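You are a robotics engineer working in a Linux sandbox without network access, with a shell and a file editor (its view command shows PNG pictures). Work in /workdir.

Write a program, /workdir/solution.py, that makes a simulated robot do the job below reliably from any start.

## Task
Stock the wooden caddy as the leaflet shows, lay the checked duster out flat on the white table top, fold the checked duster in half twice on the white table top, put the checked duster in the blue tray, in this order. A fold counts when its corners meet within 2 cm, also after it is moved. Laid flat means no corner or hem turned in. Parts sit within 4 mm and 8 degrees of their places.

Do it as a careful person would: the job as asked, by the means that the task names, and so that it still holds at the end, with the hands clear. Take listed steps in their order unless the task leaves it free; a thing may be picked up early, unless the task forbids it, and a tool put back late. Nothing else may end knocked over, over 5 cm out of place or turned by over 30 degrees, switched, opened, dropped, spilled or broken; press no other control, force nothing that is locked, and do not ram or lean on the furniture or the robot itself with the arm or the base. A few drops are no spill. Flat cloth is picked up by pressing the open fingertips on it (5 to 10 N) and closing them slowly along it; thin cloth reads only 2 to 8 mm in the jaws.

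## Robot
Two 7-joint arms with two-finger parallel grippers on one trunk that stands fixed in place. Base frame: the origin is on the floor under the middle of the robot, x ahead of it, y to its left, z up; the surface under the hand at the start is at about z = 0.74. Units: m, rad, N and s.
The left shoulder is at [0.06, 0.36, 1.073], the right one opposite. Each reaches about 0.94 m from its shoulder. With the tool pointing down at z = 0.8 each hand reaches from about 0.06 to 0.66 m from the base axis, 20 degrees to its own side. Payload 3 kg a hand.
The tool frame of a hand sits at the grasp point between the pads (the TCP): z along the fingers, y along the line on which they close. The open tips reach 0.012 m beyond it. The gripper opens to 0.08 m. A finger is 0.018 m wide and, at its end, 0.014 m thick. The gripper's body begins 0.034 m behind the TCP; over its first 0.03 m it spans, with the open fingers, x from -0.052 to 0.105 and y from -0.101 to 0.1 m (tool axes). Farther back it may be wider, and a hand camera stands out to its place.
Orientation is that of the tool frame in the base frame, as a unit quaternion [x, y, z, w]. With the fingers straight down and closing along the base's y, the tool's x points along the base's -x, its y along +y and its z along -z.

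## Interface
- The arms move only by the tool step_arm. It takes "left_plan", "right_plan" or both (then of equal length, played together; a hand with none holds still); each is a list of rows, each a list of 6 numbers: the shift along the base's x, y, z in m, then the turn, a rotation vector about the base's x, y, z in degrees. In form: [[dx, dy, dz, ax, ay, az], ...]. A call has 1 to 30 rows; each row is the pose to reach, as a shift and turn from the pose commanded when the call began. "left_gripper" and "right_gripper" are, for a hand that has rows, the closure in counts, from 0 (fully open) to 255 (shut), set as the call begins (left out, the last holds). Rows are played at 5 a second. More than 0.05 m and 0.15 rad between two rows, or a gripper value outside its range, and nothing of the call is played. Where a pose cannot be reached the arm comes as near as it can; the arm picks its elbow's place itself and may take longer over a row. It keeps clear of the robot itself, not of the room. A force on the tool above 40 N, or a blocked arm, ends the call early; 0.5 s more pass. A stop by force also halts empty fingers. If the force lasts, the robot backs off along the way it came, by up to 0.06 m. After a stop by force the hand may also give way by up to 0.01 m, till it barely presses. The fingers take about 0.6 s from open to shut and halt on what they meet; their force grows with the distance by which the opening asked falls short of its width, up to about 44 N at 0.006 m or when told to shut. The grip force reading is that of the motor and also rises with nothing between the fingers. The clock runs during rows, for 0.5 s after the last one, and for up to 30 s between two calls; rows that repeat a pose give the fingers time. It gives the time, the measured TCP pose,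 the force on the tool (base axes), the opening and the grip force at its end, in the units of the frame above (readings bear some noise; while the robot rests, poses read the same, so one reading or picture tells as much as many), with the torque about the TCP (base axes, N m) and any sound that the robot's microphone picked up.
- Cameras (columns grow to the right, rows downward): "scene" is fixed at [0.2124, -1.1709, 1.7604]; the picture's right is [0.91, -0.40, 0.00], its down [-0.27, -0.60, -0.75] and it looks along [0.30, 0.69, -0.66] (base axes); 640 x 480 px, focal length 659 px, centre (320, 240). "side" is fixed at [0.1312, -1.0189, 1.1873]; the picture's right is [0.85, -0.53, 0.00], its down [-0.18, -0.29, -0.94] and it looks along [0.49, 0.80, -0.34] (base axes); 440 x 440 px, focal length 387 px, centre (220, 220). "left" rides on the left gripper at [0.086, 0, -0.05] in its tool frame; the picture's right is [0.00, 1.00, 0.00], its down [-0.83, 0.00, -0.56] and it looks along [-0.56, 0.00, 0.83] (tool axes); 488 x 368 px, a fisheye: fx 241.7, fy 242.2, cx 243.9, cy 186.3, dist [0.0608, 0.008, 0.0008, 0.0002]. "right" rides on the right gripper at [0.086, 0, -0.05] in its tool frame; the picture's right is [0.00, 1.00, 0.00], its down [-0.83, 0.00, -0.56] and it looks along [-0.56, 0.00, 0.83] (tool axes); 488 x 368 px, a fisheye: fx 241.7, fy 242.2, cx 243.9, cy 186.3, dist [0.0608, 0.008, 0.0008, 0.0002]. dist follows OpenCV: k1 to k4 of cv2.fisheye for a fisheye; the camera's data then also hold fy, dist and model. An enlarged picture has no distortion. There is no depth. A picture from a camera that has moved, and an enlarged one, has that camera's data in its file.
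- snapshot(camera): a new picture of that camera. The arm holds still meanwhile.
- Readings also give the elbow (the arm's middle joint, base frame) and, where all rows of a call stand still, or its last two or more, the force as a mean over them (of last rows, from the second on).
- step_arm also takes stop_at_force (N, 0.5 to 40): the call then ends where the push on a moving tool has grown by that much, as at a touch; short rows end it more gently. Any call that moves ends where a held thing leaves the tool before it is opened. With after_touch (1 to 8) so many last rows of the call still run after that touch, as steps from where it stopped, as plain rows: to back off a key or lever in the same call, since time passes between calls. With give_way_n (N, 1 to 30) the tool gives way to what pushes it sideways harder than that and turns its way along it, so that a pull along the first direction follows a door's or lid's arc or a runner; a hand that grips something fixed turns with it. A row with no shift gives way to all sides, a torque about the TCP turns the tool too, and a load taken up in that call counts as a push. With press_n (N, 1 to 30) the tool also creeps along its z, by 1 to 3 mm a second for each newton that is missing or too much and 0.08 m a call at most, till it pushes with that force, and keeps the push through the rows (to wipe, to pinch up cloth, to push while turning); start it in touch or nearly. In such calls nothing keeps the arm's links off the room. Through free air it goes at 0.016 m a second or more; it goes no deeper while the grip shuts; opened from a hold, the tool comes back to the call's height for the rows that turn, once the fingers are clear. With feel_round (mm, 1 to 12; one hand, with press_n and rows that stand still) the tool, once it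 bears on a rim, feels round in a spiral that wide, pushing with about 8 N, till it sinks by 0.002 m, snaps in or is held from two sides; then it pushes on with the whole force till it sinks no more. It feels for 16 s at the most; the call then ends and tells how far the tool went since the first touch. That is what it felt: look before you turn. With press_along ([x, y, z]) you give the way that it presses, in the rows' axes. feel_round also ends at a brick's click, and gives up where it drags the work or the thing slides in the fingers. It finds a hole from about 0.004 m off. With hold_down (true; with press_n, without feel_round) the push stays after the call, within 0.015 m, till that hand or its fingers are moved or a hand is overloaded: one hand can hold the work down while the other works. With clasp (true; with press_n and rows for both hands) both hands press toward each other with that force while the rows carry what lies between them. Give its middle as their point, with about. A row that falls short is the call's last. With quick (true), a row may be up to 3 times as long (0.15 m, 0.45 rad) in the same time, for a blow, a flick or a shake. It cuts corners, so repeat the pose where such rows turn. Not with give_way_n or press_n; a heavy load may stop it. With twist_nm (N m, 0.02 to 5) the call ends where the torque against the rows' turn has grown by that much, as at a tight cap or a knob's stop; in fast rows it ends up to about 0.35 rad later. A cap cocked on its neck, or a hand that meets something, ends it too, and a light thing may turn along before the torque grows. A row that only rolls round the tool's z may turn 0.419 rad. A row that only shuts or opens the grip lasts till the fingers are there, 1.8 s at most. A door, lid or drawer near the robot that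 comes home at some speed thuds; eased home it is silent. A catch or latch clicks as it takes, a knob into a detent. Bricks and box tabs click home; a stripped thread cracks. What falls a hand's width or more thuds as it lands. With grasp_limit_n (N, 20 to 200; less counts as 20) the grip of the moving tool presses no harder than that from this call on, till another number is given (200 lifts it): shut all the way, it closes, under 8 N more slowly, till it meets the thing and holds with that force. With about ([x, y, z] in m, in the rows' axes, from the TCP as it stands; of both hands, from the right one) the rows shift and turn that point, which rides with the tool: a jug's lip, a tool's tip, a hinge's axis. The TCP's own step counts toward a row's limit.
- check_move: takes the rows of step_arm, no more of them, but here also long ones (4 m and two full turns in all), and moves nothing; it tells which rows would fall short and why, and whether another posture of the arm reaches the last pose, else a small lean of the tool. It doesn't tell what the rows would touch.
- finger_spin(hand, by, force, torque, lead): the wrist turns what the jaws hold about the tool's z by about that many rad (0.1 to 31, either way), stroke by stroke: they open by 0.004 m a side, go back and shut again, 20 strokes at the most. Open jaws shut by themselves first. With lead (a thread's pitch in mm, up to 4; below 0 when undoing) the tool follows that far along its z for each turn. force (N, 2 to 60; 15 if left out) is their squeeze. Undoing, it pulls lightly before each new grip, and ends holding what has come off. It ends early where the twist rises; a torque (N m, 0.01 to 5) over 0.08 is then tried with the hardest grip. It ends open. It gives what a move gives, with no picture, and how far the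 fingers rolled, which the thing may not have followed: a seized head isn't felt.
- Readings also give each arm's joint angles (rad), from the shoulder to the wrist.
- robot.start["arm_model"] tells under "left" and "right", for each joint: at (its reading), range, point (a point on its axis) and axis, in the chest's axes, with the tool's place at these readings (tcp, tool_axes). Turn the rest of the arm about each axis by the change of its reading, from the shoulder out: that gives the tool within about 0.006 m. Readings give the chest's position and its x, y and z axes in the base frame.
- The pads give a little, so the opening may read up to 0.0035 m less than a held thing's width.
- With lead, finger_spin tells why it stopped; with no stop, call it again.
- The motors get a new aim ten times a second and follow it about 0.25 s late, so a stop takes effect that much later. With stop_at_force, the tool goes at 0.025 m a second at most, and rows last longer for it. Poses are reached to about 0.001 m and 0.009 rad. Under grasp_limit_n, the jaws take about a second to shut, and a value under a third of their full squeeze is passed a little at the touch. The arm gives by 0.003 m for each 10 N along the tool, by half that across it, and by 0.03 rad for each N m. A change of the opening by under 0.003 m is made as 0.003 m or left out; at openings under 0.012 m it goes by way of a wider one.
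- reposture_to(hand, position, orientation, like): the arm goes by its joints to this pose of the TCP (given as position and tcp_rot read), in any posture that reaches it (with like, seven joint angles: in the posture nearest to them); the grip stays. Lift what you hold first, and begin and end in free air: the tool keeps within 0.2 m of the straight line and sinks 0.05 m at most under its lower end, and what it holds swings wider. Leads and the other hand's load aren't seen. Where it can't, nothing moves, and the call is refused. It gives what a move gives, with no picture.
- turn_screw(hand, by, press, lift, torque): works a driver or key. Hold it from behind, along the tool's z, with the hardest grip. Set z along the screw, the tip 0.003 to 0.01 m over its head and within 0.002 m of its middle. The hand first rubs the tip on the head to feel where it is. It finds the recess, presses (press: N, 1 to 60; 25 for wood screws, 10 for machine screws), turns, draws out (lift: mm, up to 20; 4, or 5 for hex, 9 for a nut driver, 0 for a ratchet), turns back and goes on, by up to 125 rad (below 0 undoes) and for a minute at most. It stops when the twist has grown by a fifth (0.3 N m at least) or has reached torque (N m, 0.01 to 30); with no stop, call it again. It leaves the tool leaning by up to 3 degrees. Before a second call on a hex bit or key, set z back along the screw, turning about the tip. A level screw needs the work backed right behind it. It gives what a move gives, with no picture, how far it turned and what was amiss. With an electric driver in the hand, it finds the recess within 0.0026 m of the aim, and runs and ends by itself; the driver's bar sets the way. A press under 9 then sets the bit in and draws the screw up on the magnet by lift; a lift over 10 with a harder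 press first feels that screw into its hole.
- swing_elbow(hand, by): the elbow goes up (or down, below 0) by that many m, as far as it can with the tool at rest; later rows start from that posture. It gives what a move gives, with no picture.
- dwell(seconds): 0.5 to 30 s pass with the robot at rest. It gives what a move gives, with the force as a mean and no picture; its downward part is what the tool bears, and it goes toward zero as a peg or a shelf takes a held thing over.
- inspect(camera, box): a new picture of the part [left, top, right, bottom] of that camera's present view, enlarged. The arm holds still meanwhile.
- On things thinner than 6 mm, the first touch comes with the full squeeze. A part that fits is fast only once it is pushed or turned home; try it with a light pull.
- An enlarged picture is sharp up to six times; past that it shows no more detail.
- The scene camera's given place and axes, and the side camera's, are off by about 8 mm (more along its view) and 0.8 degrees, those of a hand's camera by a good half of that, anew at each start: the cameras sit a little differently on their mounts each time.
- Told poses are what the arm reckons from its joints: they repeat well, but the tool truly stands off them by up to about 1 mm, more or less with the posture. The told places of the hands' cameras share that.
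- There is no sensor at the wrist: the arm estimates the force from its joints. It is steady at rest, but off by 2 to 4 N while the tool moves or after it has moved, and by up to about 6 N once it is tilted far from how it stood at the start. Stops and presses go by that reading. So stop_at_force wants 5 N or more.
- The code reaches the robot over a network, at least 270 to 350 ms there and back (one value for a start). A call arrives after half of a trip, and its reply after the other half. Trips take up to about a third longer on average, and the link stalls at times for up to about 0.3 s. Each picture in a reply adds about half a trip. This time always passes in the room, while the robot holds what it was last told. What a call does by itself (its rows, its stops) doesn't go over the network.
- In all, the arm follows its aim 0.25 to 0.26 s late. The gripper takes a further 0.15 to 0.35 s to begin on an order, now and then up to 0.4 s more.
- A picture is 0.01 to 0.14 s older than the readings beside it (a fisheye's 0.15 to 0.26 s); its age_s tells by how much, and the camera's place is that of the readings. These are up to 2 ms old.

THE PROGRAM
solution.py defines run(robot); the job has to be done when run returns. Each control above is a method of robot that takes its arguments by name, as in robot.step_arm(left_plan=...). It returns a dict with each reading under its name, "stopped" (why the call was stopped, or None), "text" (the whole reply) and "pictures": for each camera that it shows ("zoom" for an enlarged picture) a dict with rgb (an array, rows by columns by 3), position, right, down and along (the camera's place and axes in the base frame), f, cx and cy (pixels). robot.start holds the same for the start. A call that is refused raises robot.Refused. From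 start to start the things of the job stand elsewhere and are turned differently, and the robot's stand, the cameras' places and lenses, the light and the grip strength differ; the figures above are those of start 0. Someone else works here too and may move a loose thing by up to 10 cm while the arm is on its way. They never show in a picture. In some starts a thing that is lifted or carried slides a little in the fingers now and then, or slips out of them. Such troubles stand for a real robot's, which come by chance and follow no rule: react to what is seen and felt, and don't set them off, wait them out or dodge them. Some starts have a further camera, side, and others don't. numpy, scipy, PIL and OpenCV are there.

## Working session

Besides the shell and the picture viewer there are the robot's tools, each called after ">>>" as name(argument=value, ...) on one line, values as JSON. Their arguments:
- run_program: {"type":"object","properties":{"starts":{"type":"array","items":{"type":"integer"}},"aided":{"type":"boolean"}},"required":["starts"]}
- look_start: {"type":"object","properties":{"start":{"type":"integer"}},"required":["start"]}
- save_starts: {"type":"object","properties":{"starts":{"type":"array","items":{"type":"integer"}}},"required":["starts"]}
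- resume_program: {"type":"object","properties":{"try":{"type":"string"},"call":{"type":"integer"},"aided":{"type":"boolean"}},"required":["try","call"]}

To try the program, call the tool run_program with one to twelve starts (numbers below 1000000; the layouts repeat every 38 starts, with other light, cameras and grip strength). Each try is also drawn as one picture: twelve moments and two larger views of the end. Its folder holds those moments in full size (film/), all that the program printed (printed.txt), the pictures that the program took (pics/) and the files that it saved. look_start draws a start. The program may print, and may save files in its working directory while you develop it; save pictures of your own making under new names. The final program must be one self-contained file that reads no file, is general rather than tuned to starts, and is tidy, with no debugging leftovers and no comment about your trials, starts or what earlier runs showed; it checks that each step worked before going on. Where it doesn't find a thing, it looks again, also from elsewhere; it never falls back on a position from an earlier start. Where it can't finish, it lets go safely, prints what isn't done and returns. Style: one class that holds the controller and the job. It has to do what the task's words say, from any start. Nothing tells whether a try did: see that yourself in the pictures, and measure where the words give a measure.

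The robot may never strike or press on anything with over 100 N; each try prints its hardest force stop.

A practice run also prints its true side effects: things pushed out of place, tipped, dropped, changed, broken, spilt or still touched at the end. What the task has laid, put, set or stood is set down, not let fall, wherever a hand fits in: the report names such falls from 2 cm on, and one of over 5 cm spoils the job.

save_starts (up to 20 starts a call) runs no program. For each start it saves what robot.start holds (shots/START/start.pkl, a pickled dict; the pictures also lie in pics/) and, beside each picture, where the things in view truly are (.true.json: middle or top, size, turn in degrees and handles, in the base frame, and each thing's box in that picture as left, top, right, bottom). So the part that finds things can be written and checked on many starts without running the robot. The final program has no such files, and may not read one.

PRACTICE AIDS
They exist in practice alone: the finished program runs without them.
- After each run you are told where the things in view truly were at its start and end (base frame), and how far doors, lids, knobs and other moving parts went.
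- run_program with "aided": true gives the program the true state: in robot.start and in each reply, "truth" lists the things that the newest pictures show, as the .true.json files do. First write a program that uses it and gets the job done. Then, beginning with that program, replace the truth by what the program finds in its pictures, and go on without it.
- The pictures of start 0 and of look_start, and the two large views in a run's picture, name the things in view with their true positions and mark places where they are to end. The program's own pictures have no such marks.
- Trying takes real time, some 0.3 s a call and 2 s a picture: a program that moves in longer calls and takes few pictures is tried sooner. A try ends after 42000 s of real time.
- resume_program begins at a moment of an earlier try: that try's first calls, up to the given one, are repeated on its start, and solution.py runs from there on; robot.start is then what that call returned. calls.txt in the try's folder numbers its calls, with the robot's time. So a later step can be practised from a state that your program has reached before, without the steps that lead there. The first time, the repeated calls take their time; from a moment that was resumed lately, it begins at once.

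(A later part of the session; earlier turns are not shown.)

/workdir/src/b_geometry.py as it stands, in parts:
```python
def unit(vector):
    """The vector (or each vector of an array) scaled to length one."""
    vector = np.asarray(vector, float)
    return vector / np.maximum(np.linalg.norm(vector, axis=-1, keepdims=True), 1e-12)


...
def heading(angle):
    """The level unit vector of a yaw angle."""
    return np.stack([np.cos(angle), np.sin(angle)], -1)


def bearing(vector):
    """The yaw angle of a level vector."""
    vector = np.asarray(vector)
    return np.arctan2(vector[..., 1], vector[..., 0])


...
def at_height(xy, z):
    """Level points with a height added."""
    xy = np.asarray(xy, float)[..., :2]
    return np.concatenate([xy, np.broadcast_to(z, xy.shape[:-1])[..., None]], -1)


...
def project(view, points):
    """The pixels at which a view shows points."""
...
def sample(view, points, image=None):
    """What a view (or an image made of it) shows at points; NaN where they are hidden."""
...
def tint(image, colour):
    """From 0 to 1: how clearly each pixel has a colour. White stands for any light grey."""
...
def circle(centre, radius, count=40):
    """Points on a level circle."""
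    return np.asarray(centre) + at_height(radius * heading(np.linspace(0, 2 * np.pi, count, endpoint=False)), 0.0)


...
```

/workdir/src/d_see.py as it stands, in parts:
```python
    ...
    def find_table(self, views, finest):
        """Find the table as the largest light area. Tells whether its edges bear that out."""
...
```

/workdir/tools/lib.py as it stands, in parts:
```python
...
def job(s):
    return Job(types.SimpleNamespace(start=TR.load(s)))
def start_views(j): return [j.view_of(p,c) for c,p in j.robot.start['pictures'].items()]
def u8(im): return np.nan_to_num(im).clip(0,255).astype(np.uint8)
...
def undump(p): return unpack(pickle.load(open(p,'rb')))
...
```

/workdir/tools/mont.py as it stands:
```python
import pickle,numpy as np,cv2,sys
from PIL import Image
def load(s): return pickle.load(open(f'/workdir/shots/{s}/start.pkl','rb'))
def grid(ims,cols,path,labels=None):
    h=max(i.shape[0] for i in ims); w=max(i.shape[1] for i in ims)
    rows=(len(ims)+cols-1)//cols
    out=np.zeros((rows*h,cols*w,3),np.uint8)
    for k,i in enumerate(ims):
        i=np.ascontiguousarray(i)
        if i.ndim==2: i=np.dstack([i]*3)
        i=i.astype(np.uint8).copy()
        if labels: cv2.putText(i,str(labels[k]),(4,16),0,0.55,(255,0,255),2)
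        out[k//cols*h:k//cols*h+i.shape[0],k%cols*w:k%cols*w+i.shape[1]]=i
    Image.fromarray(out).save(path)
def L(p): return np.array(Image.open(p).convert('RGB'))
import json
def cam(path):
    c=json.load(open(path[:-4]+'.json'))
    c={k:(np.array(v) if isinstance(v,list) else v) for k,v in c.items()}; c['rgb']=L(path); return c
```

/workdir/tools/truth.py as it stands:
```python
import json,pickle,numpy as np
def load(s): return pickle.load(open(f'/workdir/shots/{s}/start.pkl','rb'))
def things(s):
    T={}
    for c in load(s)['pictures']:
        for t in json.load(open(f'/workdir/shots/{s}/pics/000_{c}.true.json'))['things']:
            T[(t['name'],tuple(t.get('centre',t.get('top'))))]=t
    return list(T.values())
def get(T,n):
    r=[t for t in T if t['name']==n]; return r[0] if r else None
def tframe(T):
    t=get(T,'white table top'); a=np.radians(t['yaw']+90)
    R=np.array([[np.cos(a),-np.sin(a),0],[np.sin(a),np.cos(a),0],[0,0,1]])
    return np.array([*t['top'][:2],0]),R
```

>>> run_program(starts=[0,1,2,3,4,5,6,7,8,9], aided=true)

```text
start 0: the program ran to its end; ended at 439 s after 249 calls; force stops 0; side effects: none; picture: runs/020_start0/film.png
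truly, at the start (base frame, m): wooden caddy middle [0.66, 0.216, 0.78], turned -86.0 degrees; white sleeving spool middle [0.523, 0.24, 0.762], turned -17.0 degrees; red sleeving spool middle [0.424, 0.304, 0.762], turned -158.0 degrees; yellow sleeving spool middle [0.492, 0.041, 0.762], turned -63.0 degrees; green sleeving spool middle [0.713, 0.41, 0.762], turned 6.0 degrees; blue terminal pot middle [0.446, 0.237, 0.764], turned -117.0 degrees; red terminal pot middle [0.526, 0.165, 0.764], turned -179.0 degrees; yellow terminal pot middle [0.65, 0.507, 0.764], turned 78.0 degrees; amber tape roll middle [0.53, 0.38, 0.749], turned -110.0 degrees; amber tape roll middle [0.468, 0.496, 0.749], turned 65.0 degrees; amber tape roll middle [0.574, 0.499, 0.749], turned 162.0 degrees; checked duster middle [0.627, -0.164, 0.765], its own corners [[0.549, -0.064, 0.743], [0.617, -0.151, 0.741], [0.72, -0.239, 0.741], [0.623, -0.098, 0.775]], 17% lying open; white table top top [0.723, -0.097, 0.74], turned -88.0 degrees; tray top [0.619, -0.489, 0.744], turned -104.0 degrees; blue tray middle [0.619, -0.489, 0.757], turned -104.0 degrees; caddy leaflet middle [0.916, 0.292, 0.873], turned -89.0 degrees
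truly, at the end (base frame, m): wooden caddy middle [0.66, 0.215, 0.78], turned -86.0 degrees; white sleeving spool middle [0.689, 0.311, 0.78], turned -8.0 degrees; red sleeving spool middle [0.694, 0.249, 0.78], turned -157.0 degrees; yellow sleeving spool middle [0.698, 0.186, 0.78], turned -23.0 degrees; green sleeving spool middle [0.702, 0.125, 0.78], turned -6.0 degrees; blue terminal pot middle [0.625, 0.306, 0.77], turned -117.0 degrees; red terminal pot middle [0.629, 0.25, 0.77], turned -179.0 degrees; yellow terminal pot middle [0.633, 0.194, 0.77], turned -22.0 degrees; amber tape roll middle [0.529, 0.381, 0.749], turned -110.0 degrees; amber tape roll middle [0.467, 0.496, 0.749], turned 65.0 degrees; amber tape roll middle [0.572, 0.498, 0.749], turned 162.0 degrees; checked duster middle [0.627, -0.164, 0.765], its own corners [[0.549, -0.064, 0.743], [0.617, -0.151, 0.741], [0.72, -0.239, 0.741], [0.623, -0.098, 0.775]], 17% lying open; white table top top [0.723, -0.097, 0.74], turned -88.0 degrees; tray top [0.619, -0.489, 0.744], turned -104.0 degrees; caddy leaflet middle [0.916, 0.292, 0.873], turned -89.0 degrees; blue tray middle [0.619, -0.489, 0.757], turned -104.0 degrees

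start 1: the program ran to its end; ended at 508 s after 271 calls; force stops 0; side effects: none; picture: runs/020_start1/film.png
truly, at the start (base frame, m): wooden caddy middle [0.748, 0.236, 0.78], turned 76.0 degrees; white sleeving spool middle [0.554, 0.506, 0.762], turned 127.0 degrees; red sleeving spool middle [0.744, 0.442, 0.762], turned -60.0 degrees; yellow sleeving spool middle [0.618, 0.288, 0.762], turned -131.0 degrees; green sleeving spool middle [0.652, 0.484, 0.762], turned 44.0 degrees; blue terminal pot middle [0.59, 0.214, 0.764], turned 10.0 degrees; red terminal pot middle [0.598, 0.036, 0.764], turned -86.0 degrees; yellow terminal pot middle [0.877, 0.49, 0.764], turned 155.0 degrees; amber tape roll middle [0.519, 0.108, 0.749], turned -40.0 degrees; amber tape roll middle [0.583, 0.406, 0.749], turned 106.0 degrees; amber tape roll middle [0.875, 0.399, 0.749], turned 94.0 degrees; checked duster middle [0.687, -0.141, 0.766], its own corners [[0.574, -0.076, 0.741], [0.688, -0.132, 0.741], [0.79, -0.191, 0.741], [0.66, -0.113, 0.805]], 17% lying open; white table top top [0.73, -0.124, 0.74], turned -100.0 degrees; tray top [0.639, -0.534, 0.744], turned -87.0 degrees
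truly, at the end (base frame, m): wooden caddy middle [0.748, 0.236, 0.78], turned 76.0 degrees; white sleeving spool middle [0.624, 0.451, 0.761], turned -106.0 degrees; red sleeving spool middle [0.705, 0.214, 0.78], turned -80.0 degrees; yellow sleeving spool middle [0.721, 0.275, 0.78], turned -151.0 degrees; green sleeving spool middle [0.736, 0.335, 0.78], turned 34.0 degrees; blue terminal pot middle [0.752, 0.139, 0.77], turned 10.0 degrees; red terminal pot middle [0.789, 0.188, 0.775], turned -102.0 degrees; yellow terminal pot middle [0.779, 0.247, 0.77], turned 96.0 degrees; amber tape roll middle [0.519, 0.108, 0.749], turned -40.0 degrees; amber tape roll middle [0.581, 0.406, 0.749], turned 106.0 degrees; amber tape roll middle [0.878, 0.394, 0.749], turned 97.0 degrees; checked duster middle [0.687, -0.141, 0.766], its own corners [[0.574, -0.076, 0.741], [0.688, -0.132, 0.741], [0.79, -0.191, 0.741], [0.66, -0.113, 0.805]], 17% lying open; white table top top [0.73, -0.124, 0.74], turned -100.0 degrees; tray top [0.639, -0.534, 0.744], turned -87.0 degrees; caddy leaflet middle [1.018, 0.216, 0.873], turned -100.0 degrees; blue tray middle [0.639, -0.534, 0.757], turned -87.0 degrees

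start 2: the program ran to its end; ended at 371 s after 213 calls; force stops 0; side effects: none; picture: runs/020_start2/film.png
truly, at the start (base frame, m): wooden caddy middle [0.654, 0.505, 0.78], turned -78.0 degrees; white sleeving spool middle [0.438, 0.516, 0.762], turned -82.0 degrees; red sleeving spool middle [0.506, 0.689, 0.762], turned -5.0 degrees; yellow sleeving spool middle [0.484, 0.337, 0.762], turned 147.0 degrees; green sleeving spool middle [0.64, 0.674, 0.762], turned -92.0 degrees; blue terminal pot middle [0.64, 0.25, 0.764], turned -131.0 degrees; red terminal pot middle [0.447, 0.443, 0.764], turned -82.0 degrees; yellow terminal pot middle [0.745, 0.616, 0.764], turned -55.0 degrees; amber tape roll middle [0.373, 0.582, 0.749], turned -9.0 degrees; amber tape roll middle [0.5, 0.611, 0.749], turned 97.0 degrees; amber tape roll middle [0.526, 0.471, 0.749], turned 26.0 degrees; checked duster middle [0.682, 0.139, 0.765], its own corners [[0.568, 0.217, 0.741], [0.648, 0.15, 0.741], [0.817, 0.047, 0.743], [0.631, 0.051, 0.741]], 21% lying open; white table top top [0.785, 0.116, 0.74], turned -78.0 degrees; tray top [0.754, -0.284, 0.744], turned -69.0 degrees
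truly, at the end (base frame, m): wooden caddy middle [0.655, 0.505, 0.78], turned -79.0 degrees; white sleeving spool middle [0.673, 0.602, 0.78], turned -82.0 degrees; red sleeving spool middle [0.684, 0.541, 0.78], turned -5.0 degrees; yellow sleeving spool middle [0.696, 0.481, 0.78], turned 167.0 degrees; green sleeving spool middle [0.707, 0.42, 0.78], turned -113.0 degrees; blue terminal pot middle [0.609, 0.591, 0.77], turned -101.0 degrees; red terminal pot middle [0.621, 0.536, 0.77], turned -92.0 degrees; yellow terminal pot middle [0.631, 0.481, 0.77], turned -115.0 degrees; amber tape roll middle [0.374, 0.582, 0.749], turned -9.0 degrees; amber tape roll middle [0.5, 0.613, 0.749], turned 96.0 degrees; amber tape roll middle [0.532, 0.479, 0.749], turned 25.0 degrees; checked duster middle [0.682, 0.139, 0.765], its own corners [[0.568, 0.217, 0.741], [0.648, 0.15, 0.741], [0.817, 0.047, 0.743], [0.631, 0.051, 0.741]], 21% lying open; white table top top [0.785, 0.116, 0.74], turned -78.0 degrees; tray top [0.754, -0.284, 0.744], turned -69.0 degrees; caddy leaflet middle [0.925, 0.516, 0.873], turned -77.0 degrees

start 3: the program ran to its end; ended at 364 s after 211 calls; force stops 0; side effects: none; picture: runs/020_start3/film.png
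truly, at the start (base frame, m): wooden caddy middle [0.77, 0.295, 0.78], turned -77.0 degrees; white sleeving spool middle [0.597, 0.316, 0.762], turned 39.0 degrees; red sleeving spool middle [0.595, 0.246, 0.762], turned -169.0 degrees; yellow sleeving spool middle [0.52, 0.25, 0.762], turned -145.0 degrees; green sleeving spool middle [0.514, 0.089, 0.762], turned 141.0 degrees; blue terminal pot middle [0.473, 0.459, 0.764], turned -149.0 degrees; red terminal pot middle [0.566, 0.536, 0.764], turned -137.0 degrees; yellow terminal pot middle [0.776, 0.52, 0.764], turned -85.0 degrees; amber tape roll middle [0.511, 0.367, 0.749], turned 25.0 degrees; amber tape roll middle [0.706, 0.097, 0.749], turned -170.0 degrees; amber tape roll middle [0.599, 0.428, 0.749], turned -87.0 degrees; checked duster middle [0.78, -0.117, 0.768], its own corners [[0.665, -0.076, 0.752], [0.767, -0.114, 0.741], [0.893, -0.146, 0.741], [0.738, -0.144, 0.782]], 15% lying open; white table top top [0.8, -0.071, 0.74], turned -86.0 degrees; tray top [0.686, -0.467, 0.744], turned -56.0 degrees; blue tray middle [0.686, -0.467, 0.757], turned -56.0 degrees
truly, at the end (base frame, m): wooden caddy middle [0.77, 0.295, 0.78], turned -77.0 degrees; white sleeving spool middle [0.784, 0.393, 0.78], turned 49.0 degrees; red sleeving spool middle [0.798, 0.334, 0.78], turned -159.0 degrees; yellow sleeving spool middle [0.813, 0.273, 0.78], turned 165.0 degrees; green sleeving spool middle [0.826, 0.213, 0.78], turned 151.0 degrees; blue terminal pot middle [0.721, 0.379, 0.77], turned -179.0 degrees; red terminal pot middle [0.734, 0.324, 0.77], turned -157.0 degrees; yellow terminal pot middle [0.747, 0.27, 0.77], turned -125.0 degrees; amber tape roll middle [0.539, 0.454, 0.749],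 turned 27.0 degrees; amber tape roll middle [0.705, 0.097, 0.749], turned -170.0 degrees; amber tape roll middle [0.597, 0.427, 0.749], turned -88.0 degrees; checked duster middle [0.78, -0.117, 0.768], its own corners [[0.665, -0.076, 0.752], [0.767, -0.114, 0.741], [0.893, -0.146, 0.741], [0.738, -0.144, 0.782]], 15% lying open; white table top top [0.8, -0.071, 0.74], turned -86.0 degrees; tray top [0.686, -0.467, 0.744], turned -56.0 degrees; caddy leaflet middle [0.979, 0.343, 0.873], turned -85.0 degrees

start 4: the program ran to its end; ended at 420 s after 239 calls; force stops 0; side effects: none; picture: runs/020_start4/film.png
truly, at the start (base frame, m): wooden caddy middle [0.71, 0.28, 0.78], turned -77.0 degrees; white sleeving spool middle [0.646, 0.46, 0.762], turned -78.0 degrees; red sleeving spool middle [0.581, 0.238, 0.762], turned 105.0 degrees; yellow sleeving spool middle [0.466, 0.167, 0.762], turned -119.0 degrees; green sleeving spool middle [0.636, 0.05, 0.762], turned 36.0 degrees; blue terminal pot middle [0.454, 0.331, 0.764], turned -94.0 degrees; red terminal pot middle [0.431, 0.261, 0.764], turned -105.0 degrees; yellow terminal pot middle [0.672, 0.54, 0.764], turned 45.0 degrees; amber tape roll middle [0.461, 0.46, 0.749], turned 32.0 degrees; amber tape roll middle [0.54, 0.341, 0.749], turned -106.0 degrees; amber tape roll middle [0.499, 0.553, 0.749], turned 45.0 degrees; checked duster middle [0.678, -0.125, 0.765], its own corners [[0.548, -0.074, 0.741], [0.634, -0.126, 0.741], [0.799, -0.21, 0.741], [0.631, -0.151, 0.779]], 19% lying open; white table top top [0.77, -0.078, 0.74], turned -88.0 degrees; tray top [0.744, -0.513, 0.744], turned -90.0 degrees
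truly, at the end (base frame, m): wooden caddy middle [0.708, 0.281, 0.78], turned -78.0 degrees; white sleeving spool middle [0.723, 0.381, 0.78], turned -89.0 degrees; red sleeving spool middle [0.736, 0.32, 0.78], turned 115.0 degrees; yellow sleeving spool middle [0.749, 0.26, 0.78], turned -159.0 degrees; green sleeving spool middle [0.763, 0.199, 0.78], turned 46.0 degrees; blue terminal pot middle [0.661, 0.366, 0.77], turned -94.0 degrees; red terminal pot middle [0.672, 0.311, 0.77], turned -135.0 degrees; yellow terminal pot middle [0.684, 0.257, 0.77], turned -55.0 degrees; amber tape roll middle [0.461, 0.463, 0.749], turned 32.0 degrees; amber tape roll middle [0.544, 0.342, 0.749], turned -102.0 degrees; amber tape roll middle [0.499, 0.553, 0.749], turned 45.0 degrees; checked duster middle [0.678, -0.125, 0.765], its own corners [[0.548, -0.074, 0.741], [0.634, -0.126, 0.741], [0.799, -0.21, 0.741], [0.631, -0.151, 0.779]], 19% lying open; white table top top [0.77, -0.078, 0.74], turned -88.0 degrees; tray top [0.744, -0.513, 0.744], turned -90.0 degrees; caddy leaflet middle [0.956, 0.261, 0.873], turned -96.0 degrees

start 5: the program ran to its end; ended at 374 s after 215 calls; force stops 0; side effects: none; picture: runs/020_start5/film.png
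truly, at the start (base frame, m): wooden caddy middle [0.595, 0.379, 0.78], turned -82.0 degrees; white sleeving spool middle [0.334, 0.58, 0.762], turned -145.0 degrees; red sleeving spool middle [0.449, 0.473, 0.762], turned 17.0 degrees; yellow sleeving spool middle [0.45, 0.156, 0.762], turned 157.0 degrees; green sleeving spool middle [0.614, 0.159, 0.762], turned -115.0 degrees; blue terminal pot middle [0.708, 0.396, 0.764], turned 133.0 degrees; red terminal pot middle [0.387, 0.356, 0.764], turned -95.0 degrees; yellow terminal pot middle [0.577, 0.635, 0.764], turned -25.0 degrees; amber tape roll middle [0.343, 0.494, 0.749], turned 33.0 degrees; amber tape roll middle [0.439, 0.281, 0.749], turned -18.0 degrees; amber tape roll middle [0.466, 0.561, 0.749], turned -126.0 degrees; checked duster middle [0.554, -0.072, 0.763], its own corners [[0.478, 0.021, 0.748], [0.55, -0.04, 0.741], [0.649, -0.096, 0.741], [0.51, -0.114, 0.748]], 18% lying open; white table top top [0.704, -0.002, 0.74], turned -83.0 degrees; tray top [0.678, -0.403, 0.744], turned -59.0 degrees
truly, at the end (base frame, m): wooden caddy middle [0.595, 0.379, 0.78], turned -82.0 degrees; white sleeving spool middle [0.618, 0.475, 0.78], turned -165.0 degrees; red sleeving spool middle [0.627, 0.415, 0.78], turned 7.0 degrees; yellow sleeving spool middle [0.635, 0.353, 0.78], turned 127.0 degrees; green sleeving spool middle [0.643, 0.291, 0.78], turned -115.0 degrees; blue terminal pot middle [0.555, 0.467, 0.77], turned 113.0 degrees; red terminal pot middle [0.563, 0.412, 0.77], turned -125.0 degrees; yellow terminal pot middle [0.57, 0.357, 0.77], turned -135.0 degrees; amber tape roll middle [0.344, 0.493, 0.749], turned 33.0 degrees; amber tape roll middle [0.438, 0.281, 0.749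], turned -18.0 degrees; amber tape roll middle [0.46, 0.564, 0.749], turned -127.0 degrees; checked duster middle [0.554, -0.072, 0.763], its own corners [[0.478, 0.021, 0.748], [0.55, -0.04, 0.741], [0.649, -0.096, 0.741], [0.51, -0.114, 0.748]], 18% lying open; white table top top [0.704, -0.002, 0.74], turned -83.0 degrees; tray top [0.678, -0.403, 0.744], turned -59.0 degrees; caddy leaflet middle [0.858, 0.432, 0.873], turned -81.0 degrees

start 6: the program ran to its end; ended at 318 s after 172 calls; force stops 0; side effects: none; picture: runs/020_start6/film.png
truly, at the start (base frame, m): wooden caddy middle [0.797, 0.242, 0.78], turned -114.0 degrees; white sleeving spool middle [0.643, 0.431, 0.762], turned 37.0 degrees; red sleeving spool middle [0.745, 0.463, 0.762], turned 94.0 degrees; yellow sleeving spool middle [0.65, 0.328, 0.762], turned 153.0 degrees; green sleeving spool middle [0.518, 0.115, 0.762], turned -50.0 degrees; blue terminal pot middle [0.597, 0.028, 0.764], turned -111.0 degrees; red terminal pot middle [0.58, 0.345, 0.764], turned 80.0 degrees; yellow terminal pot middle [0.594, 0.519, 0.764], turned 92.0 degrees; amber tape roll middle [0.663, 0.513, 0.749], turned -104.0 degrees; amber tape roll middle [0.523, 0.451, 0.749], turned 89.0 degrees; amber tape roll middle [0.869, 0.447, 0.749], turned -120.0 degrees; checked duster middle [0.609, -0.221, 0.764], its own corners [[0.525, -0.134, 0.748], [0.611, -0.207, 0.741], [0.711, -0.264, 0.741], [0.538, -0.256, 0.741]], 19% lying open; white table top top [0.724, -0.159, 0.74], turned -101.0 degrees; tray top [0.527, -0.472, 0.744], turned -91.0 degrees; blue tray middle [0.527, -0.472, 0.757], turned -91.0 degrees
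truly, at the end (base frame, m): wooden caddy middle [0.794, 0.238, 0.78], turned -116.0 degrees; white sleeving spool middle [0.866, 0.307, 0.78], turned -5.0 degrees; red sleeving spool middle [0.839, 0.251, 0.78], turned 68.0 degrees; yellow sleeving spool middle [0.813, 0.196, 0.78], turned 161.0 degrees; green sleeving spool middle [0.786, 0.139, 0.78], turned -11.0 degrees; blue terminal pot middle [0.808, 0.334, 0.77], turned -90.0 degrees; red terminal pot middle [0.785, 0.284, 0.77], turned 68.0 degrees; yellow terminal pot middle [0.761, 0.234, 0.77], turned -40.0 degrees; amber tape roll middle [0.663, 0.513, 0.749], turned -104.0 degrees; amber tape roll middle [0.523, 0.451, 0.749], turned 89.0 degrees; amber tape roll middle [0.869, 0.447, 0.749], turned -120.0 degrees; checked duster middle [0.609, -0.221, 0.764], its own corners [[0.525, -0.134, 0.748], [0.611, -0.207, 0.741], [0.711, -0.264, 0.741], [0.538, -0.256, 0.741]], 19% lying open; white table top top [0.724, -0.159, 0.74], turned -101.0 degrees; tray top [0.527, -0.472, 0.744], turned -91.0 degrees; caddy leaflet middle [1.036, 0.227, 0.873], turned -103.0 degrees; blue tray middle [0.527, -0.472, 0.757], turned -91.0 degrees

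start 7: the program ran to its end; ended at 638 s after 339 calls; force stops 0; side effects: none; picture: runs/020_start7/film.png
truly, at the start (base frame, m): wooden caddy middle [0.658, 0.233, 0.78], turned -88.0 degrees; white sleeving spool middle [0.446, 0.36, 0.762], turned -26.0 degrees; red sleeving spool middle [0.519, 0.507, 0.762], turned -55.0 degrees; yellow sleeving spool middle [0.618, 0.416, 0.762], turned -67.0 degrees; green sleeving spool middle [0.533, 0.19, 0.762], turned -51.0 degrees; blue terminal pot middle [0.461, -0.034, 0.764], turned -15.0 degrees; red terminal pot middle [0.422, 0.135, 0.764], turned 44.0 degrees; yellow terminal pot middle [0.766, 0.27, 0.764], turned 89.0 degrees; amber tape roll middle [0.43, 0.451, 0.749], turned -128.0 degrees; amber tape roll middle [0.43, 0.243, 0.749], turned -121.0 degrees; amber tape roll middle [0.622, 0.499, 0.749], turned 105.0 degrees; checked duster middle [0.657, -0.17, 0.767], its own corners [[0.571, -0.063, 0.747], [0.622, -0.144, 0.741], [0.764, -0.259, 0.741], [0.597, -0.243, 0.741]], 19% lying open; white table top top [0.709, -0.137, 0.74], turned -92.0 degrees; tray top [0.552, -0.502, 0.744], turned -106.0 degrees
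truly, at the end (base frame, m): wooden caddy middle [0.658, 0.233, 0.78], turned -88.0 degrees; white sleeving spool middle [0.69, 0.327, 0.78], turned -14.0 degrees; red sleeving spool middle [0.692, 0.265, 0.78], turned -105.0 degrees; yellow sleeving spool middle [0.604, 0.401, 0.761], turned -10.0 degrees; green sleeving spool middle [0.697, 0.141, 0.78], turned -61.0 degrees; blue terminal pot middle [0.627, 0.325, 0.77], turned -24.0 degrees; red terminal pot middle [0.629, 0.269, 0.77], turned 94.0 degrees; yellow terminal pot middle [0.766, 0.27, 0.764], turned 89.0 degrees; amber tape roll middle [0.438, 0.455, 0.749], turned -128.0 degrees; amber tape roll middle [0.43, 0.243, 0.749], turned -121.0 degrees; amber tape roll middle [0.578, 0.498, 0.749], turned 80.0 degrees; checked duster middle [0.657, -0.17, 0.767], its own corners [[0.571, -0.063, 0.747], [0.622, -0.144, 0.741], [0.764, -0.259, 0.741], [0.597, -0.243, 0.741]], 19% lying open; white table top top [0.709, -0.137, 0.74], turned -92.0 degrees; tray top [0.552, -0.502, 0.744], turned -106.0 degrees; caddy leaflet middle [0.936, 0.277, 0.873], turned -93.0 degrees; blue tray middle [0.552, -0.502, 0.757], turned -106.0 degrees

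start 8: the program ran to its end; ended at 0 s after 0 calls; force stops 0; side effects: none; picture: runs/020_start8/film.png
truly, at the start (base frame, m): wooden caddy middle [0.833, 0.377, 0.78], turned -88.0 degrees; white sleeving spool middle [0.665, 0.324, 0.762], turned 6.0 degrees; red sleeving spool middle [0.596, 0.502, 0.762], turned 113.0 degrees; yellow sleeving spool middle [0.744, 0.133, 0.762], turned -32.0 degrees; green sleeving spool middle [0.582, 0.264, 0.762], turned -50.0 degrees; blue terminal pot middle [0.689, 0.522, 0.764], turned 171.0 degrees; red terminal pot middle [0.553, 0.357, 0.764], turned -72.0 degrees; yellow terminal pot middle [0.795, 0.557, 0.764], turned -36.0 degrees; amber tape roll middle [0.605, 0.587, 0.749], turned -20.0 degrees; amber tape roll middle [0.71, 0.441, 0.749], turned -99.0 degrees; amber tape roll middle [0.703, 0.595, 0.749], turned 70.0 degrees; checked duster middle [0.68, -0.085, 0.766], its own corners [[0.563, -0.041, 0.744], [0.648, -0.094, 0.741], [0.797, -0.149, 0.741], [0.618, -0.128, 0.755]], 18% lying open; white table top top [0.829, -0.048, 0.74], turned -93.0 degrees; tray top [0.767, -0.503, 0.744], turned -75.0 degrees
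truly, at the end (base frame, m): wooden caddy middle [0.833, 0.377, 0.78], turned -88.0 degrees; white sleeving spool middle [0.665, 0.324, 0.762], turned 6.0 degrees; red sleeving spool middle [0.596, 0.502, 0.762], turned 113.0 degrees; yellow sleeving spool middle [0.744, 0.133, 0.762], turned -32.0 degrees; green sleeving spool middle [0.582, 0.264, 0.762], turned -50.0 degrees; blue terminal pot middle [0.689, 0.522, 0.764], turned 171.0 degrees; red terminal pot middle [0.553, 0.357, 0.764], turned -72.0 degrees; yellow terminal pot middle [0.795, 0.557, 0.764], turned -36.0 degrees; amber tape roll middle [0.605, 0.587, 0.749], turned -20.0 degrees; amber tape roll middle [0.71, 0.441, 0.749], turned -99.0 degrees; amber tape roll middle [0.703, 0.595, 0.749], turned 70.0 degrees; checked duster middle [0.68, -0.085, 0.766], its own corners [[0.563, -0.041, 0.744], [0.648, -0.094, 0.741], [0.797, -0.149, 0.741], [0.618, -0.128, 0.755]], 18% lying open; white table top top [0.829, -0.048, 0.74], turned -93.0 degrees; tray top [0.767, -0.503, 0.744], turned -75.0 degrees

start 9: the program ran to its end; ended at 375 s after 211 calls; force stops 0; side effects: none; picture: runs/020_start9/film.png
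truly, at the start (base frame, m): wooden caddy middle [0.754, 0.421, 0.78], turned -100.0 degrees; white sleeving spool middle [0.493, 0.24, 0.762], turned 59.0 degrees; red sleeving spool middle [0.796, 0.601, 0.762], turned -95.0 degrees; yellow sleeving spool middle [0.563, 0.366, 0.762], turned -11.0 degrees; green sleeving spool middle [0.821, 0.662, 0.762], turned 83.0 degrees; blue terminal pot middle [0.582, 0.149, 0.764], turned -54.0 degrees; red terminal pot middle [0.607, 0.231, 0.764], turned -29.0 degrees; yellow terminal pot middle [0.646, 0.518, 0.764], turned -71.0 degrees; amber tape roll middle [0.547, 0.494, 0.749], turned 128.0 degrees; amber tape roll middle [0.699, 0.629, 0.749], turned 83.0 degrees; amber tape roll middle [0.559, 0.646, 0.749], turned 144.0 degrees; checked duster middle [0.671, -0.024, 0.767], its own corners [[0.57, 0.008, 0.741], [0.669, -0.025, 0.741], [0.791, -0.048, 0.741], [0.625, -0.053, 0.761]], 16% lying open; white table top top [0.734, 0.011, 0.74], turned -100.0 degrees; tray top [0.637, -0.398, 0.744], turned -128.0 degrees
truly, at the end (base frame, m): wooden caddy middle [0.754, 0.421, 0.78], turned -100.0 degrees; white sleeving spool middle [0.805, 0.506, 0.78], turned 89.0 degrees; red sleeving spool middle [0.794, 0.444, 0.78], turned -105.0 degrees; yellow sleeving spool middle [0.784, 0.385, 0.78], turned -12.0 degrees; green sleeving spool middle [0.773, 0.324, 0.78], turned -128.0 degrees; blue terminal pot middle [0.742, 0.518, 0.77], turned -24.0 degrees; red terminal pot middle [0.732, 0.462, 0.77], turned -19.0 degrees; yellow terminal pot middle [0.723, 0.408, 0.77], turned 159.0 degrees; amber tape roll middle [0.547, 0.493, 0.749], turned 128.0 degrees; amber tape roll middle [0.697, 0.629, 0.749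], turned 83.0 degrees; amber tape roll middle [0.568, 0.631, 0.749], turned 144.0 degrees; checked duster middle [0.671, -0.024, 0.767], its own corners [[0.57, 0.008, 0.741], [0.669, -0.025, 0.741], [0.791, -0.048, 0.741], [0.625, -0.053, 0.761]], 16% lying open; white table top top [0.734, 0.011, 0.74], turned -100.0 degrees; tray top [0.637, -0.398, 0.744], turned -128.0 degrees; caddy leaflet middle [1.018, 0.354, 0.873], turned -102.0 degrees; blue tray middle [0.637, -0.398, 0.757], turned -128.0 degrees
```

```bash
cd /workdir; for s in 0 1 2 3 4 5 6 7 8 9; do echo "--- $s"; grep -E "Trouble|MOVED|SLID|Error|feel_round" runs/020_start$s/log.txt | grep -v "amber tape roll: it slipped\|Trouble with the amber" | awk '!(/MOVED/ && (/0.78\] /||/0.77\] /))' | cut -c1-170 | uniq -c| head -14; done; grep -A12 -m1 "===== amber" runs/020_start0/log.txt | cut -c1-170; grep -h "Trouble with the amber" runs/020*/log.txt | sort | uniq -c
```

```text
--- 0
      1 Trouble with the green spool: stopped in row 4 (left hand): the held thing left the tool; the commanded pose is now the measured one
      1   MOVED green sleeving spool [0.709, 0.418, 0.762] [0.708, 0.387, 0.762] 9.0 4.0 tilt 0
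      1 Trouble with the green spool: stopped in row 5 (left hand): the held thing left the tool; the commanded pose is now the measured one
--- 1
      1   MOVED white sleeving spool [0.554, 0.506, 0.762] [0.623, 0.446, 0.762] 127.0 -106.0 tilt 90
      1 Trouble with the white spool: stopped in row 5 (left hand): the held thing left the tool; the commanded pose is now the measured one
      1 Trouble with the white spool: it was not found
      1 Trouble with the red pot: stopped in row 6 (left hand): the held thing left the tool; the commanded pose is now the measured one
      1 Trouble with the red pot: it was not found
--- 2
--- 3
      1   MOVED blue terminal pot [0.721, 0.379, 0.787] [0.721, 0.379, 0.771] -179.0 -179.0 tilt 0
--- 4
--- 5
--- 6
      1   MOVED red sleeving spool [0.745, 0.462, 0.762] [0.723, 0.463, 0.762] 93.0 90.0 tilt 0
      1 Trouble with the red spool: stopped in row 5 (left hand): the held thing left the tool; the commanded pose is now the measured one
      1 #150 284.8/329 step  l n3 p[0.8085, 0.3326, 0.7873] f[2.8, -2.5, 7.7] w0.0342  press_n feel_round 
--- 7
      1   MOVED yellow sleeving spool [0.618, 0.416, 0.762] [0.597, 0.402, 0.761] -67.0 -12.0 tilt 90
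      1 Trouble with the yellow spool: stopped in row 5 (left hand): the held thing left the tool; the commanded pose is now the measured one
      1 Trouble with the yellow spool: it was not found
      1   MOVED white sleeving spool [0.446, 0.36, 0.762] [0.428, 0.306, 0.762] -26.0 -25.0 tilt 0
      1 Trouble with the white spool: it slipped from the fingers
      1 Trouble with the white spool: stopped in row 5 (left hand): the held thing left the tool; the commanded pose is now the measured one
      3 Trouble with the yellow pot: the fingers met something on the way down
      1 Trouble with the blue pot: stopped in row 4 (left hand): the held thing left the tool; the commanded pose is now the measured one
--- 8
      1     raise RuntimeError("the table was not found")
      1 RuntimeError: the table was not found
--- 9
===== amber tape roll
#167 309.2/291 repo  l n0 p[0.5296, 0.3807, 0.8608] f[0.8, 0.4, 0.4] w0.0462 dq 0.06 
#168 309.2/291 snap left  
#169 311.6/292 step  l n3 p[0.5297, 0.3804, 0.7889] f[-1.2, -0.9, 1.3] w0.0642  
#170 313.7/294 step  l n6 p[0.5295, 0.3812, 0.7602] f[-0.7, -1.3, 1.1] w0.0642  stop_at_force 
#171 315.7/295 step  l n1 p[0.5296, 0.3811, 0.7602] f[-0.6, -1.2, 1.0] w0.0518  
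#172 317.5/297 step  l n5 p[0.5282, 0.3812, 0.8604] f[-1.5, -0.3, -0.7] w0.0518  
Trouble with the amber tape roll: the left arm has no free way
#173 317.5/298 snap scene  
  TRUTH [([0.529, 0.381, 0.85], 0), ([0.468, 0.496, 0.749], 0), ([0.574, 0.499, 0.749], 0)]
#174 319.8/299 step  l n1 p[0.5284, 0.3811, 0.8604] f[-1.6, -0.3, -0.1] w0.0638  
#175 320.9/300 step  l n1 p[0.5291, 0.3807, 0.8751] f[-0.8, -0.5, -1.1] w0.0638  
#176 326.9/305 repo  l n0 p[0.5735, 0.4998, 0.8608] f[0.1, -1.0, 0.5] w0.0638 dq 0.01 
      1 Trouble with the amber tape roll: it slipped from the fingers
      1 Trouble with the amber tape roll: stopped in row 5 (left hand): the held thing left the tool; the commanded pose is now the measured one
      1 Trouble with the amber tape roll: the fingers met something on the way down
     78 Trouble with the amber tape roll: the left arm has no free way
```

```bash
cd /workdir && grep -B9 -A3 "Trouble with the red pot: stopped" runs/020_start1/log.txt | cut -c1-150; grep -B8 -A3 "Trouble with the white spool: it slipped" runs/020_start7/log.txt | cut -c1-150;  grep -B5 -m1 "yellow pot: the fingers met" runs/020_start7/log.txt | cut -c1-200;  grep -B6 -A4 "feel_round" runs/020_start6/log.txt | cut -c1-200; grep -B5 "roll: the fingers met" runs/020_start*/log.txt | cut -c1-220; grep -h -A3 "left the tool" runs/020*/log.txt | grep -E "TRUTH|^#.*left the" | cut -c1-120; grep -h "  left \[" runs/020*/log.txt | awk '{print $NF}' | sort | uniq -c | head -3
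```

```text
#123 229.8/219 step  l n3 p[0.5963, 0.0368, 0.8101] f[-1.8, -0.8, 0.1] w0.0464  
#124 231.8/220 step  l n6 p[0.5964, 0.0365, 0.7823] f[-0.2, 0.1, 0.5] w0.0464  stop_at_force 
#125 233.6/221 step  l n1 p[0.5964, 0.0365, 0.7823] f[-0.1, 0.3, 0.6] w0.035  
#126 235.4/223 step  l n5 p[0.5958, 0.0365, 0.8819] f[-0.6, 0.0, -1.0] w0.035  
#127 237.9/225 repo  l n0 p[0.7651, 0.193, 0.8826] f[0.1, -0.8, -0.7] w0.035 dq 0.04 
#128 237.9/226 snap left  
  held [1.143  0.6255] 0.39 [ 1.7338  0.277  -1.5789] [ 0.9533 -1.5669] 0.77
  caddy [0.7471 0.2353 2.8951] 0.6544276457883369
#129 240.5/228 step  l n6 p[0.7633, 0.1934, 0.8034] f[0.1, 1.0, 0.8] w0.0  stopped in row 6 (left hand): the held thing left the tool; the commanded p
Trouble with the red pot: stopped in row 6 (left hand): the held thing left the tool; the commanded pose is now the measured one
#130 240.5/229 snap scene  
  TRUTH [([0.788, 0.188, 0.775], 85)]
#131 242.3/230 step  l n1 p[0.7632, 0.1934, 0.8033] f[0.2, 0.9, 1.0] w0.046  
#97 188.4/191 repo  l n0 p[0.4457, 0.3599, 0.8756] f[-0.6, -2.4, -2.0] w0.0542 dq 0.08 
#98 188.4/192 snap left  
  MOVED white sleeving spool [0.446, 0.36, 0.762] [0.428, 0.306, 0.762] -26.0 -25.0 tilt 0
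#99 190.8/193 step  l n3 p[0.4457, 0.3605, 0.8029] f[1.4, -1.9, 0.0] w0.0542  
#100 192.9/194 step  l n6 p[0.446, 0.3601, 0.7746] f[0.2, -0.2, -0.6] w0.0542  stop_at_force 
#101 195.3/196 step  l n1 p[0.446, 0.3601, 0.7748] f[0.2, -0.2, -0.6] w0.0  
#102 197.1/197 repo  l n0 p[0.4456, 0.3599, 0.8454] f[0.3, -2.6, -0.9] w0.0 dq 0.01 
#103 199.5/198 repo  l n0 p[0.6907, 0.3266, 0.8749] f[0.3, -1.2, -1.6] w0.0 dq 0.00 
Trouble with the white spool: it slipped from the fingers
#104 199.5/199 snap scene  
  TRUTH [([0.428, 0.306, 0.762], 0)]
#105 201.6/200 step  l n1 p[0.6905, 0.3268, 0.875] f[0.4, -1.0, -1.9] w0.0539  
#157 313.1/301 snap left  
#158 315.4/302 repo  l n0 p[0.5824, 0.399, 0.8818] f[-0.2, -1.7, -1.5] w0.0542 dq 0.03 
#159 315.4/303 snap left  
#160 317.7/304 step  l n3 p[0.5865, 0.3978, 0.8105] f[0.7, -3.1, -0.7] w0.0462  
#161 319.7/305 step  l n6 p[0.587, 0.3979, 0.794] f[0.3, -0.9, -1.5] w0.0462  stop_at_force stopped in row 6 (left hand): the force on the tool changed by as much as was asked; the commanded pose now 
Trouble with the yellow pot: the fingers met something on the way down
#146 261.4/250 snap left  
  held [-1.8319 -1.5727] 0.47 [ 0.2063 -1.428  -3.7245] [ 0.6846 -2.3818] 0.77
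  caddy [ 0.7958  0.242  -0.4301] 0.586046511627907
#147 263.9/252 step  l n6 p[0.8105, 0.3362, 0.8039] f[-0.6, -0.1, -1.5] w0.0342  
#148 265.4/253 step  l n3 p[0.8112, 0.3376, 0.8055] f[0.0, -0.5, -1.4] w0.0342  
#149 266.8/255 step  l n4 p[0.8113, 0.3379, 0.7987] f[-0.3, -0.2, -0.9] w0.0342  stop_at_force stopped in row 3 (left hand): the force on the tool changed by as much as was asked; the commanded pose n
#150 284.8/329 step  l n3 p[0.8085, 0.3326, 0.7873] f[2.8, -2.5, 7.7] w0.0342  press_n feel_round 
t: 284.8
left_position: [0.8085, 0.3326, 0.7873]
left_tcp_rot: [0.605, 0.796, 0.0, 0.002]
left_contact_force: [2.8, -2.5, 7.7]
runs/020_start3/log.txt-#149 271.4/263 step  l n1 p[0.7586, 0.2017, 0.8745] f[1.8, -0.9, 1.1] w0.0644  
runs/020_start3/log.txt-#150 275.8/268 repo  l n0 p[0.5971, 0.4286, 0.86] f[1.8, 1.6, 0.5] w0.0644 dq 0.02 
runs/020_start3/log.txt-#151 275.8/269 snap left  
runs/020_start3/log.txt-#152 277.9/270 step  l n3 p[0.5985, 0.4273, 0.7888] f[1.7, 0.0, 3.0] w0.0644  
runs/020_start3/log.txt-#153 279.9/271 step  l n6 p[0.5989, 0.4276, 0.7712] f[1.5, -1.4, 2.6] w0.0644  stop_at_force stopped in row 6 (left hand): the force on the tool changed by as much as was asked; the commanded pose
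runs/020_start3/log.txt:Trouble with the amber tape roll: the fingers met something on the way down
#47 84.0/85 step  l n5 p[0.7119, 0.4097, 0.8508] f[-0.7, -1.1, -0.2] w0.0332  stopped in row 4 (left hand): the held thi
  TRUTH [([0.709, 0.418, 0.762], 0)]
#66 126.3/122 step  l n5 p[0.7074, 0.4178, 0.8758] f[-0.8, -1.4, 0.4] w0.0296  stopped in row 5 (left hand): the held th
  TRUTH [([0.708, 0.386, 0.762], 0)]
#84 154.7/150 step  l n5 p[0.5531, 0.5056, 0.8713] f[-0.8, -0.1, -0.9] w0.0  stopped in row 5 (left hand): the held thin
  TRUTH [([0.624, 0.449, 0.761], 90)]
#129 240.5/228 step  l n6 p[0.7633, 0.1934, 0.8034] f[0.1, 1.0, 0.8] w0.0  stopped in row 6 (left hand): the held thing 
  TRUTH [([0.788, 0.188, 0.775], 85)]
#189 360.6/328 step  l n5 p[0.8746, 0.3987, 0.8603] f[-0.5, 0.6, -0.2] w0.0  stopped in row 5 (left hand): the held thin
  TRUTH [([0.519, 0.108, 0.749], 0), ([0.583, 0.406, 0.749], 0), ([0.878, 0.394, 0.749], 0)]
#71 127.3/127 step  l n5 p[0.7445, 0.4614, 0.8614] f[0.0, 0.8, -0.8] w0.0262  stopped in row 5 (left hand): the held thi
  TRUTH [([0.723, 0.463, 0.762], 0)]
#61 109.4/117 step  l n5 p[0.6185, 0.4155, 0.8721] f[1.2, -2.6, -2.5] w0.0255  stopped in row 5 (left hand): the held th
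  TRUTH [([0.597, 0.402, 0.761], 90)]
#121 237.1/233 step  l n5 p[0.4277, 0.3055, 0.8749] f[-1.4, -2.2, -2.8] w0.0357  stopped in row 5 (left hand): the held 
  TRUTH [([0.423, 0.307, 0.762], 0)]
#199 374.6/349 step  l n5 p[0.4606, -0.0346, 0.859] f[-0.9, -0.9, -2.5] w0.0101  stopped in row 4 (left hand): the held 
  TRUTH [([0.457, -0.039, 0.764], 0)]
     59 0.0
```

```bash
cd /workdir && cat > /tmp/v6.py <<'E'
exec(open('/workdir/tools/lib.py').read())
ims=[cv2.resize(u8(undump(f'runs/020_start{s}/saved.pkl')['end']['image'])[::-1,::-1],None,fx=1.5,fy=1.5,interpolation=cv2.INTER_CUBIC) for s in (1,7)]
montage(ims,2,'view/a.png')
E
python3 /tmp/v6.py
```

```text
(no output)
```

View /workdir/view/a.png

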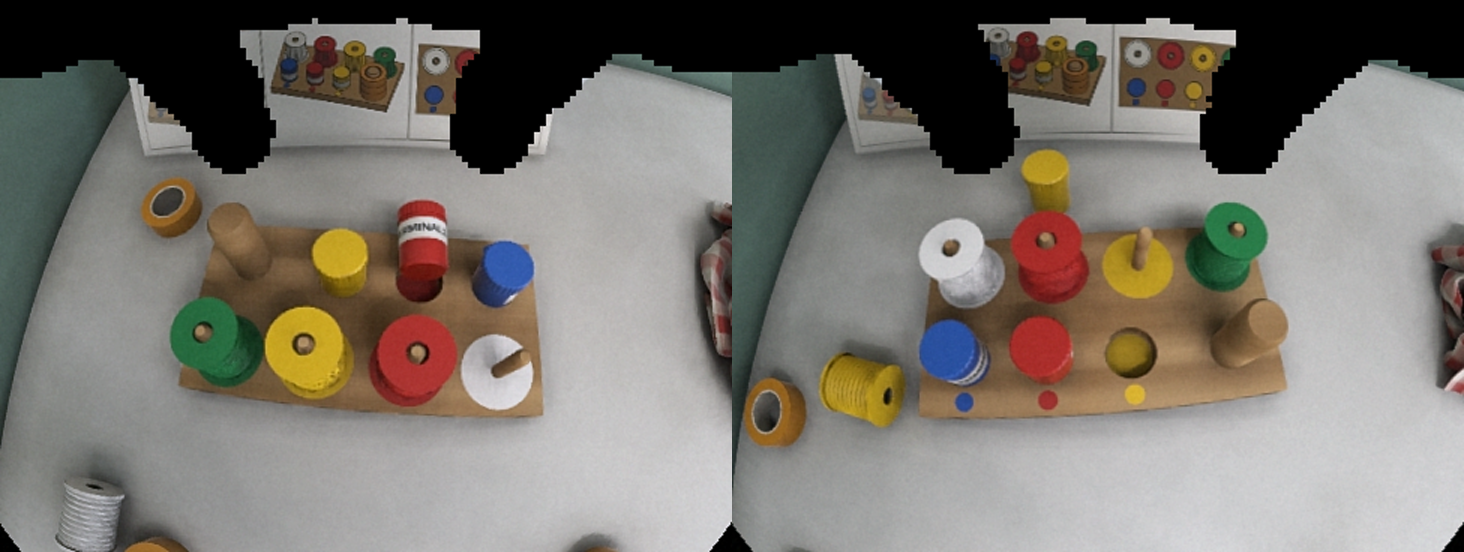

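```bash
cd /workdir && cat > /tmp/v6.py <<'E'
exec(open('/workdir/tools/lib.py').read())
ims=[]
for s,c in ((0,[0.524,0.1649]),(18,[0.4357,0.5597])):
    v=undump(f'runs/018_start{s}/saved.pkl')['zoom'][4][1]
    d=unit(np.array(c)-v['frame'][:2,3]); 
    # radial profile of redness at table level on the near side, and silhouette half-width by height
    r=np.arange(0.012,0.02,0.0001); T=tint(v['image'],'red')
    print('foot',[r[(sample(v,at_height(c+r[:,None]*heading(bearing(-d)+a),0.74),T)>0.5).sum()-1].round(4) for a in (-1,-0.5,0,0.5,1)])
    im=cv2.resize(u8(v['image']),None,fx=1.5,fy=1.5)
    for z,rr in ((0,0.0145),(0.002,0.016),(0.036,0.018),(0.048,0.018)):
        for p in project(v,circle([*c,0.74+z],rr)): cv2.circle(im,tuple(np.round(1.5*p+.25).astype(int).tolist()),1,(0,255,255),-1)
    ims.append(im[::-1,::-1][60:660,130:600])
montage(ims,2,'view/a.png')
j=job(8); print(j.find_table(start_views(j),0.02),j.contrast,j.table)
E
python3 /tmp/v6.py
```

```text
foot [np.float64(0.0151), np.float64(0.0147), np.float64(0.0145), np.float64(0.0147), np.float64(0.0154)]
foot [np.float64(0.0152), np.float64(0.0147), np.float64(0.0143), np.float64(0.0146), np.float64(0.0154)]
False [ 0.2292  0.1886  0.1962 -0.0003] [1.9163 0.0107 0.0257]
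```

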